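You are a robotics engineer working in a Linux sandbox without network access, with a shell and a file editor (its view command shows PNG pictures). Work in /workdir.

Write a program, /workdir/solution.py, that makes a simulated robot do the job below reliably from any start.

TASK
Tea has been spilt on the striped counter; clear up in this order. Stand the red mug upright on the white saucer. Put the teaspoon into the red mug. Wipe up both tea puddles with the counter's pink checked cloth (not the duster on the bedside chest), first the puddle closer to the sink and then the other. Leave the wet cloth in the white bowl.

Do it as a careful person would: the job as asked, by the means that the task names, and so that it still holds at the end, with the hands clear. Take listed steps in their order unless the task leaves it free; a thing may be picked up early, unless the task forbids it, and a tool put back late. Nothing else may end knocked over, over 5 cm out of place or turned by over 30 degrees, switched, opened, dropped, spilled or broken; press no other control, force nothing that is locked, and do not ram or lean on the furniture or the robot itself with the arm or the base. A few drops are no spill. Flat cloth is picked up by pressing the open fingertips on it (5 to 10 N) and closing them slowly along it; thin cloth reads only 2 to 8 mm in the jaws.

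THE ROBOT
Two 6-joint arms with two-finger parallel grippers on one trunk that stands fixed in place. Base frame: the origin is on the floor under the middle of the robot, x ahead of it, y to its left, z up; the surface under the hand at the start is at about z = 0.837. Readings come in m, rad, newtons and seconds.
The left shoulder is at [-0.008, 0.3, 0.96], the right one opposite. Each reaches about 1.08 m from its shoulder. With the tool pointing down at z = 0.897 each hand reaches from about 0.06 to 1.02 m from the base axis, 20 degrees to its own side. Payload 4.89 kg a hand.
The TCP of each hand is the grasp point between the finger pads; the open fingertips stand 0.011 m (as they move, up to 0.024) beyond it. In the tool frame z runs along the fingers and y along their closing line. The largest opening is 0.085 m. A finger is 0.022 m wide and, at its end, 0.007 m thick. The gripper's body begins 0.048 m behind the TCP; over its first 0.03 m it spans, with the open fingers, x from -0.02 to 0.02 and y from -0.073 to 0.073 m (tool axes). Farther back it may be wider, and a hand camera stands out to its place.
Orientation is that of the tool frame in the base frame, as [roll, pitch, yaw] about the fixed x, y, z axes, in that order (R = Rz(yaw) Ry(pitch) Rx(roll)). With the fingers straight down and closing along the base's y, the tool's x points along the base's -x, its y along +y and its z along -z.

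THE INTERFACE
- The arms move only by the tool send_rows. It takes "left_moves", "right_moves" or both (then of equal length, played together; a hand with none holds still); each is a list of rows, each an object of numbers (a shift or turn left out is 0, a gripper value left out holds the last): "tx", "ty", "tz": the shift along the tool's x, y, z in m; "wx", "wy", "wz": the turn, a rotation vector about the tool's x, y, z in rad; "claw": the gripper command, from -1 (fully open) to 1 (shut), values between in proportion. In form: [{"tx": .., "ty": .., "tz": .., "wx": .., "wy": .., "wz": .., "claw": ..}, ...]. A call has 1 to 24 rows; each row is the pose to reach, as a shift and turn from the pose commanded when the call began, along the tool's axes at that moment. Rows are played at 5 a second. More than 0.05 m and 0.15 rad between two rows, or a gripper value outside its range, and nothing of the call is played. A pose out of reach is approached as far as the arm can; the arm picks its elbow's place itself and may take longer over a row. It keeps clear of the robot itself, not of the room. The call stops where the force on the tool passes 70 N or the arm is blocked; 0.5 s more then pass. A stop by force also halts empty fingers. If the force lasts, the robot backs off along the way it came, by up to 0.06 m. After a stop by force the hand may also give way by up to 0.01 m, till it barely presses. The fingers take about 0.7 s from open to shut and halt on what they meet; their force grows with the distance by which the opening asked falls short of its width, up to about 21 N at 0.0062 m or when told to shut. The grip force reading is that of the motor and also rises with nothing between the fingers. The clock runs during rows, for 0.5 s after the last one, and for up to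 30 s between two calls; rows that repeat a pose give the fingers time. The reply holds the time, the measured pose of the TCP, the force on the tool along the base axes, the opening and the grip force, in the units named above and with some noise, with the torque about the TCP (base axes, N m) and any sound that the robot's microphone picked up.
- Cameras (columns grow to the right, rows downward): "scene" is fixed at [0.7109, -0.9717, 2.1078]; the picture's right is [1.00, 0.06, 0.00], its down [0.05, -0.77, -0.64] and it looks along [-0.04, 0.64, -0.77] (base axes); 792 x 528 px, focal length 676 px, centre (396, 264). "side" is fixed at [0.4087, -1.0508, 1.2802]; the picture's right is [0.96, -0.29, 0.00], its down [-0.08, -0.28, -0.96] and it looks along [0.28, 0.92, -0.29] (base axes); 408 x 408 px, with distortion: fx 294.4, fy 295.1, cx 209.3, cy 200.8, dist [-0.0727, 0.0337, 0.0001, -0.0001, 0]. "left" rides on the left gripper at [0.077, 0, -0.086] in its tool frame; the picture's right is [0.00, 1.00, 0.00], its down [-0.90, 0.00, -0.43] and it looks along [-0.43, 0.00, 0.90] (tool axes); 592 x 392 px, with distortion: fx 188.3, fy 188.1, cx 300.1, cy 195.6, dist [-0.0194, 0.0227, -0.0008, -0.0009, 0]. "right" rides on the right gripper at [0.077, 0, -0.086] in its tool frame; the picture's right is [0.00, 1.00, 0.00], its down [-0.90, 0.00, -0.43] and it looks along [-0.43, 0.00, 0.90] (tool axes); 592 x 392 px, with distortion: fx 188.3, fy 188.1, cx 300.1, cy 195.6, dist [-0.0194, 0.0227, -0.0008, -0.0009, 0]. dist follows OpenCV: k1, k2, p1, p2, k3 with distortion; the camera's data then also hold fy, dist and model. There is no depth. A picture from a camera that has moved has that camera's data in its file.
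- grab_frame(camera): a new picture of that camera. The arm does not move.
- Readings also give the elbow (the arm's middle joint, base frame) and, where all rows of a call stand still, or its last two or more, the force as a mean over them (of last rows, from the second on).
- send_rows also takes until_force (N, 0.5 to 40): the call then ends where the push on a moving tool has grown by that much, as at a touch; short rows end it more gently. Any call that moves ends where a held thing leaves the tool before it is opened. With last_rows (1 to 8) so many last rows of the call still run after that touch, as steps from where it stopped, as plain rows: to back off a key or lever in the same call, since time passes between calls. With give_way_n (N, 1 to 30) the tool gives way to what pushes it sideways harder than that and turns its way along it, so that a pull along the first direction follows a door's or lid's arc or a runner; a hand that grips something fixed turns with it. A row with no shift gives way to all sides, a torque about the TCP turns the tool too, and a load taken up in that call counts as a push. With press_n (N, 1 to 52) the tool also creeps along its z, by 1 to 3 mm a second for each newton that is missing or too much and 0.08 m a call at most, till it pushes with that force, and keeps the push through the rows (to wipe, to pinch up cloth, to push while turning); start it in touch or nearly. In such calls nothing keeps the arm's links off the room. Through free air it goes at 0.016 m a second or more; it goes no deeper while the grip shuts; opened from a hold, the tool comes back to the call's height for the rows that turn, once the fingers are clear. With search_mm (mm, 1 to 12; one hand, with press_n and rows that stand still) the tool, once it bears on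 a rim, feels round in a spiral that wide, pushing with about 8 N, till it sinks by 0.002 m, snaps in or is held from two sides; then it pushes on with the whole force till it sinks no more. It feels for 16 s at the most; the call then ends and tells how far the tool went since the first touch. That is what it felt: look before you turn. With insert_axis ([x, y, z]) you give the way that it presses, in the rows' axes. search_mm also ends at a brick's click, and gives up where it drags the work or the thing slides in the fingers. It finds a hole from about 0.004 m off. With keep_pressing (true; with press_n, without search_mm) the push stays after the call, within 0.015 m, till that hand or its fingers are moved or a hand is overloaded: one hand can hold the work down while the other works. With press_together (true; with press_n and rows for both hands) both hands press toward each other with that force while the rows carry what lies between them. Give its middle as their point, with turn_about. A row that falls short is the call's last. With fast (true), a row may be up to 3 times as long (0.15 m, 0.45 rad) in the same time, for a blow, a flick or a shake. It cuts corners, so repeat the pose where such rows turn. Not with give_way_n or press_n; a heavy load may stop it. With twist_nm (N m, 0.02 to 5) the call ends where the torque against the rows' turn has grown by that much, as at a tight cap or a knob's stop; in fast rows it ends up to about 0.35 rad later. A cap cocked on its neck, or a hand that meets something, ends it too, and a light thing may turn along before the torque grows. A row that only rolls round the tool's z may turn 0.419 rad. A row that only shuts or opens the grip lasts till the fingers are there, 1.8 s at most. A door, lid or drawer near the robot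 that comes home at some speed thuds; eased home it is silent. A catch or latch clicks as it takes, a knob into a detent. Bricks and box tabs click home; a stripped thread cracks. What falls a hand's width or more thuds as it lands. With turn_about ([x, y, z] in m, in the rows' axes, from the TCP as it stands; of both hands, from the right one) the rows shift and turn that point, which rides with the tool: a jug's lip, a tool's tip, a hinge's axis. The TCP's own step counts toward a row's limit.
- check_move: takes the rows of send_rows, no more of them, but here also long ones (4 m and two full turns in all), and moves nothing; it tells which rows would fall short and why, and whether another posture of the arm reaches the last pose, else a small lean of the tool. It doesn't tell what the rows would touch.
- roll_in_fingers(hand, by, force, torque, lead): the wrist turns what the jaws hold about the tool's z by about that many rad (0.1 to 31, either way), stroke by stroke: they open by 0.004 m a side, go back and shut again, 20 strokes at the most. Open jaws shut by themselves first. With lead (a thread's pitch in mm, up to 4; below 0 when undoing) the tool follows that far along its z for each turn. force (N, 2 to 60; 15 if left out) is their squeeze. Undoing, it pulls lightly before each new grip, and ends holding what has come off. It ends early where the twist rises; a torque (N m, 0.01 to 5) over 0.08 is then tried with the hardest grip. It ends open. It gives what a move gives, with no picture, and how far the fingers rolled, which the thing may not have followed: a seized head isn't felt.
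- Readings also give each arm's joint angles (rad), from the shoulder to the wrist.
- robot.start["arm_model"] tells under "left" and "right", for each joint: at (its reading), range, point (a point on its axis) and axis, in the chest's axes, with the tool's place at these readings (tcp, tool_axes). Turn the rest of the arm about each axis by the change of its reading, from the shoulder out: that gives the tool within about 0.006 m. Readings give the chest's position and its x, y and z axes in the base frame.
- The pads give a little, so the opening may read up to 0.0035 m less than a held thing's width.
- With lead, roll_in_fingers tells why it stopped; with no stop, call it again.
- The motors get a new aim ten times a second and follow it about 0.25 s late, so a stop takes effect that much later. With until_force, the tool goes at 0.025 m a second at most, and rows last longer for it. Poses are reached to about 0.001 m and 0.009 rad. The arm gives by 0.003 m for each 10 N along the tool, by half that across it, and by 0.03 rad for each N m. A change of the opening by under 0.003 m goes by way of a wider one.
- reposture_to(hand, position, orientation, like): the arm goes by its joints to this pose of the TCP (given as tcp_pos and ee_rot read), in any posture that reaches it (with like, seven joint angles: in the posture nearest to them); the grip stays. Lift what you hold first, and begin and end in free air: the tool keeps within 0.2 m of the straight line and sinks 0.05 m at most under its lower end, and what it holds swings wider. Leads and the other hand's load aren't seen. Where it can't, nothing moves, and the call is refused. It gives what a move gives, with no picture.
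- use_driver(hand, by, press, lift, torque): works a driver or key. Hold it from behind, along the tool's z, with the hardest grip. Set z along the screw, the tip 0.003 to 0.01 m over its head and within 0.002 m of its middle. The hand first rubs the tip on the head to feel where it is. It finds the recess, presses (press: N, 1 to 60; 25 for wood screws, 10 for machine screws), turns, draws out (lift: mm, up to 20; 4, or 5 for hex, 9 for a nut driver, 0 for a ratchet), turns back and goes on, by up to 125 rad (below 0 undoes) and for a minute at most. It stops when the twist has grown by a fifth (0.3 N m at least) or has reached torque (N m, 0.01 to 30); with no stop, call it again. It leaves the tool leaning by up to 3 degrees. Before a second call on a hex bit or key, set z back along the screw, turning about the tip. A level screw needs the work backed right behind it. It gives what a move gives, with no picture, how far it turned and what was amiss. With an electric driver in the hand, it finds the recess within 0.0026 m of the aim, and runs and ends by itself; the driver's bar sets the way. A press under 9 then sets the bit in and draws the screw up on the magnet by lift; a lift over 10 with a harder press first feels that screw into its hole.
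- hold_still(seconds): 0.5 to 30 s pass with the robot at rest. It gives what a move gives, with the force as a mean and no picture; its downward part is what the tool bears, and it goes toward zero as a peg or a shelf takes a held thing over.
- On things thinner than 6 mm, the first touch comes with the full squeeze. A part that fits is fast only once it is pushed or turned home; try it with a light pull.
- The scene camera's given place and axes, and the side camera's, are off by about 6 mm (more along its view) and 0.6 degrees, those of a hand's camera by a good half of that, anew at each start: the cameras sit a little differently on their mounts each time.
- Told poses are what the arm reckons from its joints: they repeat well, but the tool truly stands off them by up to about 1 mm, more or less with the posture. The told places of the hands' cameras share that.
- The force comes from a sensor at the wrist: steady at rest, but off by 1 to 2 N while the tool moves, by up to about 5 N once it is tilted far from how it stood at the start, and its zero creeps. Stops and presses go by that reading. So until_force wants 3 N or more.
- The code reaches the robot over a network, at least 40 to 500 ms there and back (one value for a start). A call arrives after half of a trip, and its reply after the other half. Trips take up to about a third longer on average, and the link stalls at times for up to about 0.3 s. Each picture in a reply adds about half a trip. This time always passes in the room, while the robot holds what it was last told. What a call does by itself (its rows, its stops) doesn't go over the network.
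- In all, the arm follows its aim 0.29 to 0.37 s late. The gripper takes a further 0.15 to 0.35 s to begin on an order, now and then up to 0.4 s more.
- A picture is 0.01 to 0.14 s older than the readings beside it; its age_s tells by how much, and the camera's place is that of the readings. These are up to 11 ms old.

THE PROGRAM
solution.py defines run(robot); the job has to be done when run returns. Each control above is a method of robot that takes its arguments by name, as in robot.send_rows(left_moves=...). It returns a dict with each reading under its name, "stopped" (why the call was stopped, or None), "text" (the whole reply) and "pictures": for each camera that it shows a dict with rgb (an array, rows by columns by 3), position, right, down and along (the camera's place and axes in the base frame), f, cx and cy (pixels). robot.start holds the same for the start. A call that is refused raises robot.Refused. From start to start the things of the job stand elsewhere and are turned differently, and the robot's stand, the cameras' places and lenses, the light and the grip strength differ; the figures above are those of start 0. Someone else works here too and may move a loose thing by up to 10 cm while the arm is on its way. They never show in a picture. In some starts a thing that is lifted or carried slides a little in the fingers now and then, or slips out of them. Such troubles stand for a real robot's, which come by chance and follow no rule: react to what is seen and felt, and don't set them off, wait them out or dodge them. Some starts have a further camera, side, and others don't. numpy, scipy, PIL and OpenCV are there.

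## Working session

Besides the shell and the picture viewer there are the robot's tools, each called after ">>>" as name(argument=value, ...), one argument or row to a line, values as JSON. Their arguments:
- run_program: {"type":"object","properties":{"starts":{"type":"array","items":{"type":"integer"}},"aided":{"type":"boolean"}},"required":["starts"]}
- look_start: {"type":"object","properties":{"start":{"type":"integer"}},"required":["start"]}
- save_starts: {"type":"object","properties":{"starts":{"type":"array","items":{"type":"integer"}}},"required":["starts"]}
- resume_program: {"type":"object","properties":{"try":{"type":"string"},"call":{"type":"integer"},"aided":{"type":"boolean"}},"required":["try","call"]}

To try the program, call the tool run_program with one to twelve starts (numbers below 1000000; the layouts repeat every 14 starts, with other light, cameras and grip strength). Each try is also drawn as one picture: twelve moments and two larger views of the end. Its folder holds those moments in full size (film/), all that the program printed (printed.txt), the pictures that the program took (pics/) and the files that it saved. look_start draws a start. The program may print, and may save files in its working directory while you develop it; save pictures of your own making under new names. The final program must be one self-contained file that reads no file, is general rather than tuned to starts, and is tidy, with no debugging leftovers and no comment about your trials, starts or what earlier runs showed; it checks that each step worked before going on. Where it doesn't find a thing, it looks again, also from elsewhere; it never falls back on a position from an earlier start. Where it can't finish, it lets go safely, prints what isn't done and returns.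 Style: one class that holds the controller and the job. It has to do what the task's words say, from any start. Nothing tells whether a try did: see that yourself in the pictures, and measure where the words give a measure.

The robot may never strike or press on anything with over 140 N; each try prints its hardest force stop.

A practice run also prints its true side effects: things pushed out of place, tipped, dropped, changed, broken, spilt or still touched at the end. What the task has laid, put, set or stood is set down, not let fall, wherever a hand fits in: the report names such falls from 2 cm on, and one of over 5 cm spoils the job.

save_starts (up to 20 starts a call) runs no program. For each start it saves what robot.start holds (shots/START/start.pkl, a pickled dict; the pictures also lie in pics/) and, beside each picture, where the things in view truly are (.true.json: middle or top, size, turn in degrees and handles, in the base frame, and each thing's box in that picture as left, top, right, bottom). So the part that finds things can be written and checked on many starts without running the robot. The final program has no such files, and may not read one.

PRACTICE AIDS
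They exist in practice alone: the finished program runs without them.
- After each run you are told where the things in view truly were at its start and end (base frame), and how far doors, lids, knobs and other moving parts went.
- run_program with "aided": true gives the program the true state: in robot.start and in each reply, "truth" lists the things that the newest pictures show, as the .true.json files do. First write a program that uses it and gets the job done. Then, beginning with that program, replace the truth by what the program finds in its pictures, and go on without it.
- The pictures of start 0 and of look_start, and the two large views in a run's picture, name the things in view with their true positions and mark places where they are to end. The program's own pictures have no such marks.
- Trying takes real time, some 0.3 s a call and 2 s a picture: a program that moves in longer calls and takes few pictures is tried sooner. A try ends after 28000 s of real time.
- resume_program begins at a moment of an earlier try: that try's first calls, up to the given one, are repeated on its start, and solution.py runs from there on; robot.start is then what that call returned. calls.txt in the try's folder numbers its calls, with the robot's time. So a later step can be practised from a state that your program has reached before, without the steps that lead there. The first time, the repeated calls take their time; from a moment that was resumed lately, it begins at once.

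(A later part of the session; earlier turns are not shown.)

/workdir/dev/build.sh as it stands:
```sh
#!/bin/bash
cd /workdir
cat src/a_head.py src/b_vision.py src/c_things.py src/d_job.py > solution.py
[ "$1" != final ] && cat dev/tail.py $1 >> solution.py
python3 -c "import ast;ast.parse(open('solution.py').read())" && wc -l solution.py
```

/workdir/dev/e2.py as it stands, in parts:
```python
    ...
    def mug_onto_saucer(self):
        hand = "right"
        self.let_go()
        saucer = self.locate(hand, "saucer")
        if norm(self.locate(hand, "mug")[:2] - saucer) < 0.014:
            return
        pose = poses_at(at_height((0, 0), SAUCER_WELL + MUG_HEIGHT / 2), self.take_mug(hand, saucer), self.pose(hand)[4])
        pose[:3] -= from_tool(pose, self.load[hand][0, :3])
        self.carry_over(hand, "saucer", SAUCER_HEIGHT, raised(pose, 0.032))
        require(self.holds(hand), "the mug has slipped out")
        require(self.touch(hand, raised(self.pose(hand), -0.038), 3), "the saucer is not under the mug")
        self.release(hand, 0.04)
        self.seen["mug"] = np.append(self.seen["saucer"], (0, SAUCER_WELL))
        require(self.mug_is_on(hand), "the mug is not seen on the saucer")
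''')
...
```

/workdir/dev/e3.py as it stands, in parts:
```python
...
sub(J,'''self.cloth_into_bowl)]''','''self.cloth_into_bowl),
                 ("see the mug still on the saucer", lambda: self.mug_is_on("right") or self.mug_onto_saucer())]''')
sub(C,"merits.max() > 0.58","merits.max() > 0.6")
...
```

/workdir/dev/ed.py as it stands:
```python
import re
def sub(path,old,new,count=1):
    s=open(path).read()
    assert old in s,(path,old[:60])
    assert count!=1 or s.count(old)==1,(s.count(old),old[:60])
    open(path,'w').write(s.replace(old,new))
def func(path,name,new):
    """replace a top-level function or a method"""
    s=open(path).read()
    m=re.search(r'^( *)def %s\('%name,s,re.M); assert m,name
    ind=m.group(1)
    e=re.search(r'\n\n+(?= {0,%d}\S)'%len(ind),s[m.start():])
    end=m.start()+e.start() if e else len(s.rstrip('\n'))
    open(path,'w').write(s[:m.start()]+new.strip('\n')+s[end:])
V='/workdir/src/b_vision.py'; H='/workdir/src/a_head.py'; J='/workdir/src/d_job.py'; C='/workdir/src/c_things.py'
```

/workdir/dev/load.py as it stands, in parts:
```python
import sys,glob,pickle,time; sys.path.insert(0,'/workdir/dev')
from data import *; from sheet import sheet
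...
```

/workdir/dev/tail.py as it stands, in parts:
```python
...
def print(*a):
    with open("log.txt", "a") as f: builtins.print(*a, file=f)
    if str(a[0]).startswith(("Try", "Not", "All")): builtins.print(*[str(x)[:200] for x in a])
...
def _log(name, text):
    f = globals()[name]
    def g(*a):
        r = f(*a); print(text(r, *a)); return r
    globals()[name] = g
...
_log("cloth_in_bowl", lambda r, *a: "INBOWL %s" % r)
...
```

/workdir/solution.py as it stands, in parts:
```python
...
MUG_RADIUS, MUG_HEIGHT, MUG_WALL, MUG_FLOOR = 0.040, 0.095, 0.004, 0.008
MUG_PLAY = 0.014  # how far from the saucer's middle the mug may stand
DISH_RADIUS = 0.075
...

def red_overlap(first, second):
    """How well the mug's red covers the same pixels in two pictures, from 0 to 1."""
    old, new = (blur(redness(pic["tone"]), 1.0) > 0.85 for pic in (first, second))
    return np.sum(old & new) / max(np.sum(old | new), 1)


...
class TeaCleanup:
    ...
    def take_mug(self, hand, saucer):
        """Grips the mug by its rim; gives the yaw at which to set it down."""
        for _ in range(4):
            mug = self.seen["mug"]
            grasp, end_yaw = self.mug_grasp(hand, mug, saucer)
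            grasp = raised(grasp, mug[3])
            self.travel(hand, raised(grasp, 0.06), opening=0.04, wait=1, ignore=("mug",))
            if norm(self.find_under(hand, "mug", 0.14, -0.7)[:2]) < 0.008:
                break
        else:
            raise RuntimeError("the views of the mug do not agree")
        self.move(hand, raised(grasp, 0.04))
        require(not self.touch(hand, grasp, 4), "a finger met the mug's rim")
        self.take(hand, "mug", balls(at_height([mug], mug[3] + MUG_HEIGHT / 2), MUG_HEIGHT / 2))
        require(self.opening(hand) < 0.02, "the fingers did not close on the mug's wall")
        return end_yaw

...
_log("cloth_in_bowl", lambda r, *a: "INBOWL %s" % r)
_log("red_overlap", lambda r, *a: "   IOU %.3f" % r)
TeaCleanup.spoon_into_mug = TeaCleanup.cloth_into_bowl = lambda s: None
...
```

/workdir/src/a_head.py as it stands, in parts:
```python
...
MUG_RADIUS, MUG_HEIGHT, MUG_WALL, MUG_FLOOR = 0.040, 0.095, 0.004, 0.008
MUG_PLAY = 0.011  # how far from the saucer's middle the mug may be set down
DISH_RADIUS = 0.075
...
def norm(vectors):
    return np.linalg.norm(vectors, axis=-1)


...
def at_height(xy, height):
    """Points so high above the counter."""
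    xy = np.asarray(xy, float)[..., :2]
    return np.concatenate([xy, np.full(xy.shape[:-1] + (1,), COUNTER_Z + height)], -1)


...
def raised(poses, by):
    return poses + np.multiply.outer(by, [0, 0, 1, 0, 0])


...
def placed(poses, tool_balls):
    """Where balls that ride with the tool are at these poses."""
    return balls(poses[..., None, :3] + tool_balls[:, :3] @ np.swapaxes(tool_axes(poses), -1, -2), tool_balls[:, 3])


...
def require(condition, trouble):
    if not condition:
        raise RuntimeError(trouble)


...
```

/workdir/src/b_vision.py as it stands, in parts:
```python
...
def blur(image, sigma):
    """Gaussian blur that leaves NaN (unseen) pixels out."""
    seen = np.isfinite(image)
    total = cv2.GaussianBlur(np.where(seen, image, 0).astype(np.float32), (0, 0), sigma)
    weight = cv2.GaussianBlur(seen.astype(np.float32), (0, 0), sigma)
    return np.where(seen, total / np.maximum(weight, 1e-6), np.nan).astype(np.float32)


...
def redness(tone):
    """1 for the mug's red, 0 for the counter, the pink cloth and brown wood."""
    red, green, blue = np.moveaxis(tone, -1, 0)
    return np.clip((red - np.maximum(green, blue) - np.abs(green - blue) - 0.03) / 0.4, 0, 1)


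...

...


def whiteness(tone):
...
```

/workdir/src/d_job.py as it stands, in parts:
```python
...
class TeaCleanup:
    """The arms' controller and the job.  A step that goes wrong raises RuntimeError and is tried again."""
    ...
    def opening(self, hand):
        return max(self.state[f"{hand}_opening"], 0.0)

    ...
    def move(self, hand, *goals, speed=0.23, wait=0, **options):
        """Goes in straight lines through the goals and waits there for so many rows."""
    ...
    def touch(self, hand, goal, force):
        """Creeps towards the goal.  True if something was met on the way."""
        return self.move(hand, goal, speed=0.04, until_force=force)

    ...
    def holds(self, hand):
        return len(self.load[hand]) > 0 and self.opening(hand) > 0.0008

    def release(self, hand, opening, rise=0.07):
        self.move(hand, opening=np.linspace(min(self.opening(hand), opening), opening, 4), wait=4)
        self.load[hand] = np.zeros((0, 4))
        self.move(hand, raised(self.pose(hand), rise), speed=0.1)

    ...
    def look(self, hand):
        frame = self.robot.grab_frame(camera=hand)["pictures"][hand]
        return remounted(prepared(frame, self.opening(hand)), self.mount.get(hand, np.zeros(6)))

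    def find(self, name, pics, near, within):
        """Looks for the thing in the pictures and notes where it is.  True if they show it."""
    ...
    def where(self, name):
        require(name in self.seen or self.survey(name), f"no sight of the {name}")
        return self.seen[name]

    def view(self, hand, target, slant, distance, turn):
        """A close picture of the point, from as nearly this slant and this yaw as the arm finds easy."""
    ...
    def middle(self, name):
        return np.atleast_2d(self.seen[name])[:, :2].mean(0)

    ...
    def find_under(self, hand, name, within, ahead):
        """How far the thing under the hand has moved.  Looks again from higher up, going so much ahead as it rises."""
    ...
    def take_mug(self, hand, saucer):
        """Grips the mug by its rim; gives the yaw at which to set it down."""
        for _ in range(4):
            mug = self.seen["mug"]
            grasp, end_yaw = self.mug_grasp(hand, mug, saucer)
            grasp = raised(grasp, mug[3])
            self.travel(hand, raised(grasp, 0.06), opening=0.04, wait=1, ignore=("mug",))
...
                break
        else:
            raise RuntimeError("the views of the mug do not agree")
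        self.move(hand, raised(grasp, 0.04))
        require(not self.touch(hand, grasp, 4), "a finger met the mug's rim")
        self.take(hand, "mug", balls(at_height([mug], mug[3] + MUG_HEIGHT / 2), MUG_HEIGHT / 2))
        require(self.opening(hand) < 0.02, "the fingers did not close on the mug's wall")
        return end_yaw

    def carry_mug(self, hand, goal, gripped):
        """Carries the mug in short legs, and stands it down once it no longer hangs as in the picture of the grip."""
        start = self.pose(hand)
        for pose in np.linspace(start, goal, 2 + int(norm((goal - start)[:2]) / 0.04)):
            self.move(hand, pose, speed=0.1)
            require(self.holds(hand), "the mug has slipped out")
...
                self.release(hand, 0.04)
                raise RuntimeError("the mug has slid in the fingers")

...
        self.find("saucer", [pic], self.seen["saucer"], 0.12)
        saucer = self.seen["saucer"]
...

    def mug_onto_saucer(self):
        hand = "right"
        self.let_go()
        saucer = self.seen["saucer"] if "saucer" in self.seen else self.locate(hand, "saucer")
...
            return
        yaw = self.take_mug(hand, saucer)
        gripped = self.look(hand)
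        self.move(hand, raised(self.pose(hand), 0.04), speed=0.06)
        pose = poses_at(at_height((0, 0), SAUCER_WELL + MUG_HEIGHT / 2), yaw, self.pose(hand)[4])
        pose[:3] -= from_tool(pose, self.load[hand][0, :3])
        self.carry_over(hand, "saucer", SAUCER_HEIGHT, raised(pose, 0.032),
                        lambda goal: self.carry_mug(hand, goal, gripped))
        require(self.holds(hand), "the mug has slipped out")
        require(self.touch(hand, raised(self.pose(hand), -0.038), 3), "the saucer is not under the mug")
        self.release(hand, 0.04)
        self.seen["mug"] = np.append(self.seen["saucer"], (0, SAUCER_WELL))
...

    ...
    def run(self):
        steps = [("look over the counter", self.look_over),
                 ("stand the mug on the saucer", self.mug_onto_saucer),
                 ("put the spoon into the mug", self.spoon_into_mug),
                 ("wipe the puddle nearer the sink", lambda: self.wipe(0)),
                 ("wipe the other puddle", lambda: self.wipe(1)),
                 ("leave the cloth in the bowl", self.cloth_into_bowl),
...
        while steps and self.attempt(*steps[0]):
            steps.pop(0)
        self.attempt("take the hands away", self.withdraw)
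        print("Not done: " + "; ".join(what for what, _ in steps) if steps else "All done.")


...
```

View /tmp/q.png

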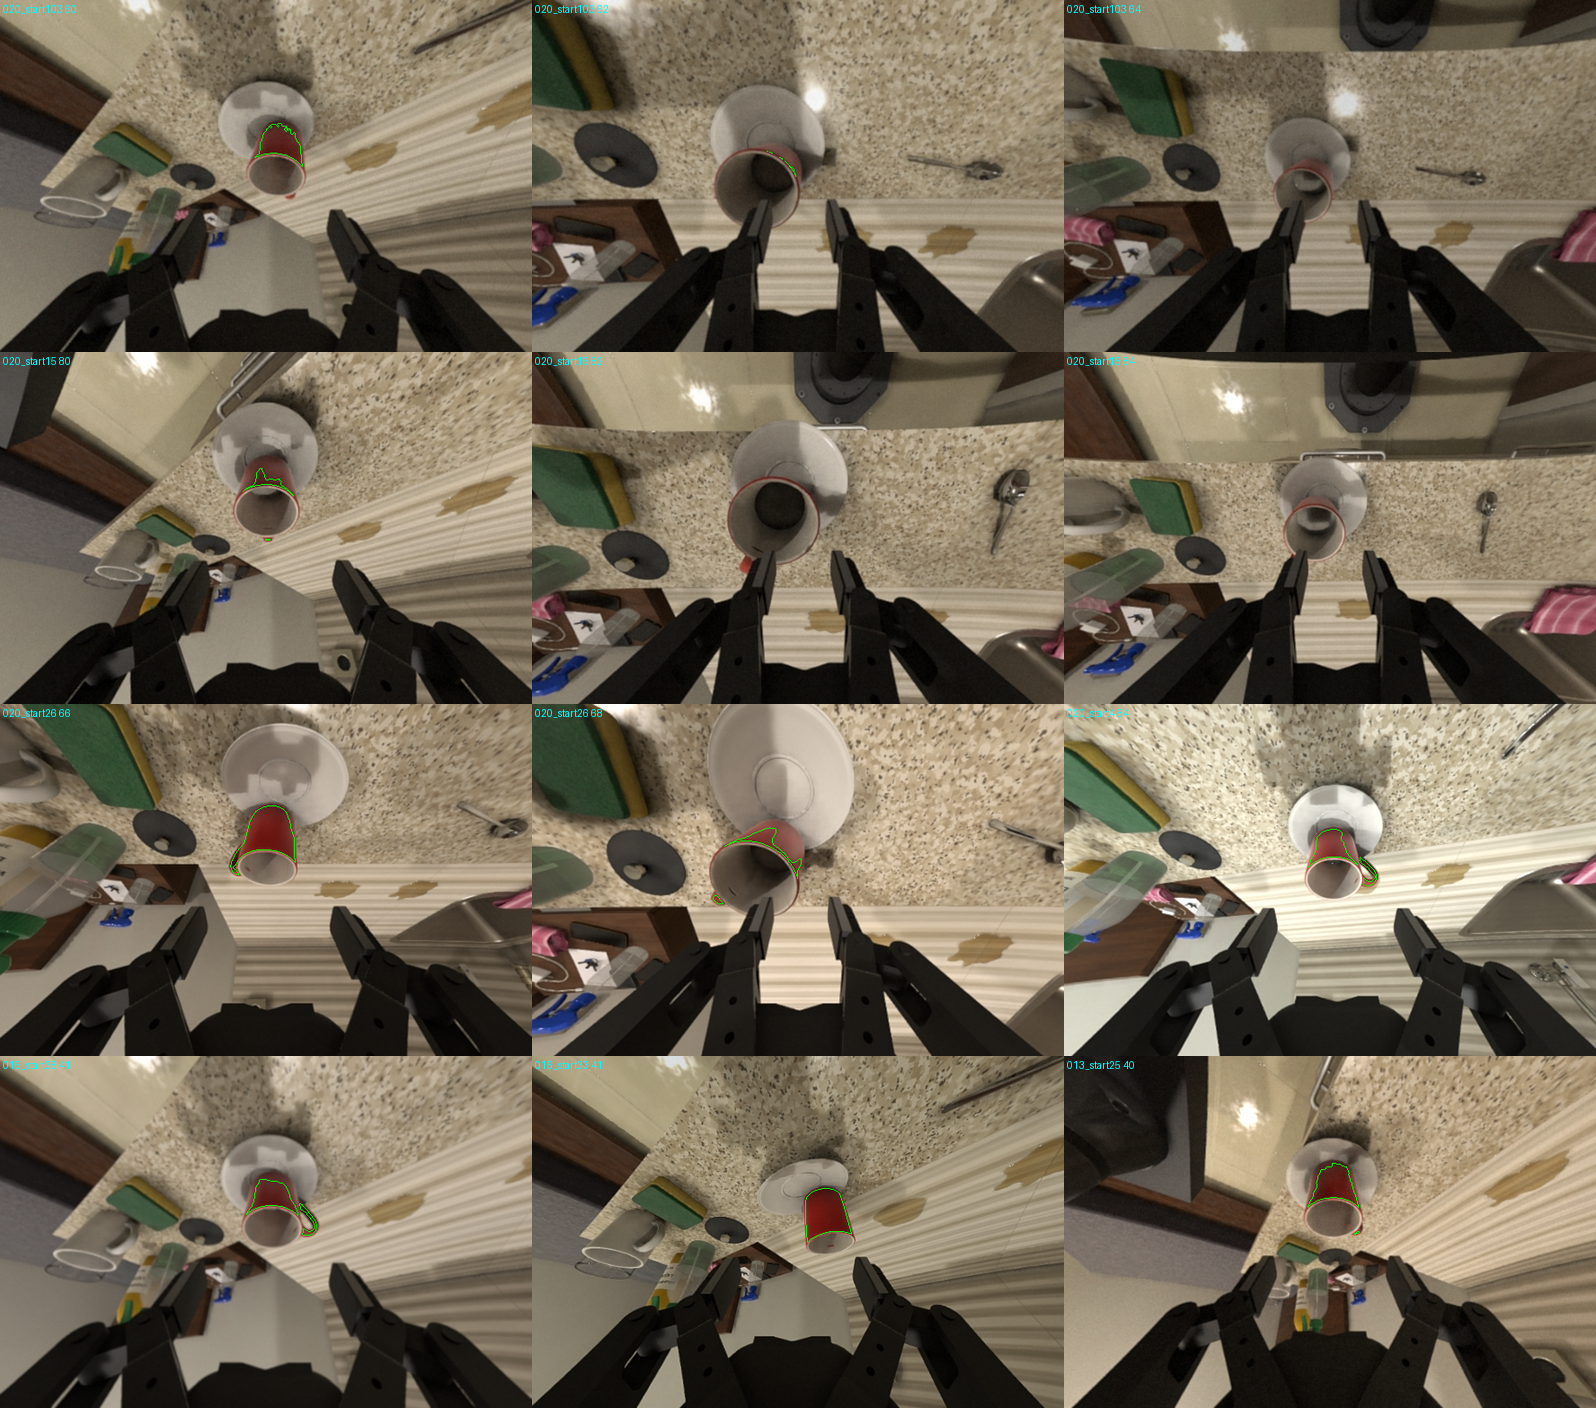

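```bash
cd /workdir/dev; cat > /tmp/e.py <<'E'
import sys; sys.path.insert(0,'/workdir/dev')
from ed import *
func(V,'red_overlap','''
def red_shift(first, second):
    """The share of the mug's red that has come or gone outright between two pictures; gloss only pales it."""
    old, new = (np.nan_to_num(blur(redness(pic["tone"]), 1.0)) for pic in (first, second))
    return np.sum(np.abs(new - old) > 0.7) / max(np.sum(np.maximum(old, new) > 0.85), 1)
''')
sub(H,'MUG_PLAY = 0.014  # how far from the saucer\'s middle the mug may stand','MUG_PLAY = 0.011  # how far from the saucer\'s middle the mug may be set down')
func(J,'carry_mug','''
    def carry_mug(self, hand, goal, gripped):
        """Carries the mug in short legs, and stands it down once it no longer hangs as in the picture of the grip."""
        start = self.pose(hand)
        for pose in np.linspace(start, goal, 2 + int(norm((goal - start)[:2]) / 0.04)):
            self.move(hand, pose, speed=0.1)
            require(self.holds(hand), "the mug has slipped out")
            if red_shift(gripped, self.look(hand)) > 0.27:
                if 0.01 < norm((goal - pose)[:2]) < DISH_RADIUS + MUG_RADIUS:  # it cannot stand on the saucer's rim
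                    self.move(hand, raised(pose, 0.015), raised(goal, 0.015), speed=0.06)
                self.touch(hand, raised(self.pose(hand), -0.055), 3)
                self.seen["mug"] = np.append(placed(self.pose(hand), self.load[hand])[0, :2], (0, 0))
                self.release(hand, 0.04)
                raise RuntimeError("the mug has slid in the fingers")
''')
sub(J,'''            if norm(self.find_under(hand, "mug", 0.14, -0.7)[:2]) < 0.008:
''','''            # On the saucer's slope the mug may lean so that none of its red shows from above.
            if mug[3] > 0 or norm(self.find_under(hand, "mug", 0.14, -0.7)[:2]) < 0.008:
''')
func(J,'mug_is_on','''
    def mug_is_on(self, play=MUG_PLAY):
        pic = self.view("right", at_height(self.where("saucer"), 0.05), 0.7, 0.26, 0.0)
        self.find("saucer", [pic], self.seen["saucer"], 0.12)
        saucer = self.seen["saucer"]
        return self.find("mug", [pic], saucer, 0.05) and norm(self.middle("mug") - saucer) < play
''')
sub(J,'self.mug_is_on(hand)','self.mug_is_on()',count=0)
sub(J,'self.mug_is_on("right")','self.mug_is_on(1.5 * MUG_PLAY)')
sub('/workdir/dev/tail.py','_log("red_overlap", lambda r, *a: "   IOU %.3f" % r)','_log("red_shift", lambda r, *a: "   SHIFT %.3f" % r)')
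E
python3 /tmp/e.py; cat inject.py; grep -n "mug_is_on" ../src/d_job.py
```

```text
def _inject():
    import sys
    K = TeaCleanup; run0, play0 = K.run, K.play
    MUGX = [958, 888, 818, 1028, 982, 865, 838, 939, 963, 824, 987, 835, 759, 689]
    PLAN = {0: ("mug", "carry_over", 0.5), 5: ("mug", "carry_over", 0.84), 6: ("spoon", "spoon_into_mug", 0.33), 7: ("spoon", "spoon_into_mug", 0.75),
            8: ("mug", "saucer", (-0.08, 0.03)), 10: ("mug", "carry_over", 0.92),
            1: ("cloth", "wipe", 0.5), 2: ("cloth", "look_beside", 0.9), 3: ("cloth", "carry_over", 0.5), 4: ("cloth", "carry_over", 0.8),
            11: ("cloth", "bowl", (-0.07, 0.04)), 12: ("cloth", "cloth", (-0.05, -0.05))}
    def run(s):
        x = [t["centre"][0] for t in s.robot.start["truth"] if t["name"] == "mug" and t["centre"][0] > 0.6][0]
        s.plan = PLAN[int(np.argmin(np.abs(np.array(MUGX) - 1000 * x)))]; print("Trying", s.plan)
        if s.plan[0] == "cloth": s.mug_onto_saucer = s.spoon_into_mug = lambda: None; s.mug_is_on = lambda h: True
        else: s.wipe = lambda k: None; s.cloth_into_bowl = lambda: None
        if s.plan[0] == "mug": s.spoon_into_mug = lambda: None
        if s.plan[1] in ("carry_over", "bowl", "cloth"): s.wipe = lambda k: None
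        if s.plan[1] in ("saucer", "bowl"):
            c = s.carry_over
            def co(h, d, *a):
                if s.plan: s.seen[d] = s.seen[d] + s.plan[2]; s.plan = None
                c(h, d, *a)
            s.carry_over = co
        if s.plan[1] == "cloth":
            l = s.locate
            def lo(h, n):
                l(h, n)
                if s.plan: s.seen[n] = s.seen[n] + s.plan[2]; s.plan = None
                return s.seen[n]
            s.locate = lo
        run0(s)
    def play(s, hand, poses, opening=None, **kw):
        names = [sys._getframe(k).f_code.co_name for k in (2, 3)]
        if s.plan and s.holds(hand) and s.taken[hand][0] == s.plan[0] and (names[0] == s.plan[1] if s.plan[0] == "spoon" else names == ["travel", s.plan[1]]):
            way = np.cumsum(norm(np.diff(poses[:, :3], axis=0, prepend=s.pose(hand)[None, :3]))); n = int(np.argmin(np.abs(way / way[-1] - s.plan[2]))) + 1; s.plan = None
            play0(s, hand, poses[:n]); play0(s, hand, poses[n - 1:n], s.opening(hand) + 0.03); play0(s, hand, poses[n - 1:n], 0.0)
            raise RuntimeError("injected slip")
        return play0(s, hand, poses, opening, **kw)
    K.run, K.play = run, play
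_inject()
278:    def mug_is_on(self, play=MUG_PLAY):
288:        if norm(self.locate(hand, "mug")[:2] - saucer) < MUG_PLAY and self.mug_is_on():
301:        require(self.mug_is_on(), "the mug is not seen on the saucer")
485:                 ("see the mug still on the saucer", lambda: self.mug_is_on(1.5 * MUG_PLAY) or self.mug_onto_saucer())]
```

```bash
cd /workdir/dev; cat > inject2.py <<'E'
TeaCleanup.spoon_into_mug = TeaCleanup.cloth_into_bowl = lambda s: None
TeaCleanup.wipe = lambda s, k: None
def _inject():
    K = TeaCleanup; run0, carry0, shift0 = K.run, K.carry_mug, red_shift
    MUGX = [958, 888, 818, 1028, 982, 865, 838, 939, 963, 824, 987, 835, 759, 689]
    PLAN = {1: ("out", 0.033), 5: ("out", 0.025), 13: ("out", 0.045), 12: ("out", 0.07), 3: ("out", 0.095), 6: ("alarm", 0.08), 7: ("alarm", 0.125), 8: ("out", 0.058)}
    def run(s):
        x = [t["centre"][0] for t in s.robot.start["truth"] if t["name"] == "mug" and t["centre"][0] > 0.6][0]
        s.plan = PLAN.get(int(np.argmin(np.abs(np.array(MUGX) - 1000 * x)))); print("Trying", s.plan)
        run0(s)
    def carry(s, hand, goal, gripped):
        if s.plan:
            kind, d = s.plan; s.plan = None
            p = s.pose(hand); g = goal + (p - goal) * d / norm((p - goal)[:2])
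            s.move(hand, g, speed=0.1)
            if kind == "out":
                s.move(hand, opening=s.opening(hand) + 0.03, wait=2); s.move(hand, opening=0.0, wait=2)
                raise RuntimeError("injected slip")
            globals()["red_shift"] = lambda *a: 1.0
        try: carry0(s, hand, goal, gripped)
        finally: globals()["red_shift"] = shift0
    K.run, K.carry_mug = run, carry
_inject()
E
./build.sh dev/inject2.py
```

```text
1197 solution.py
```

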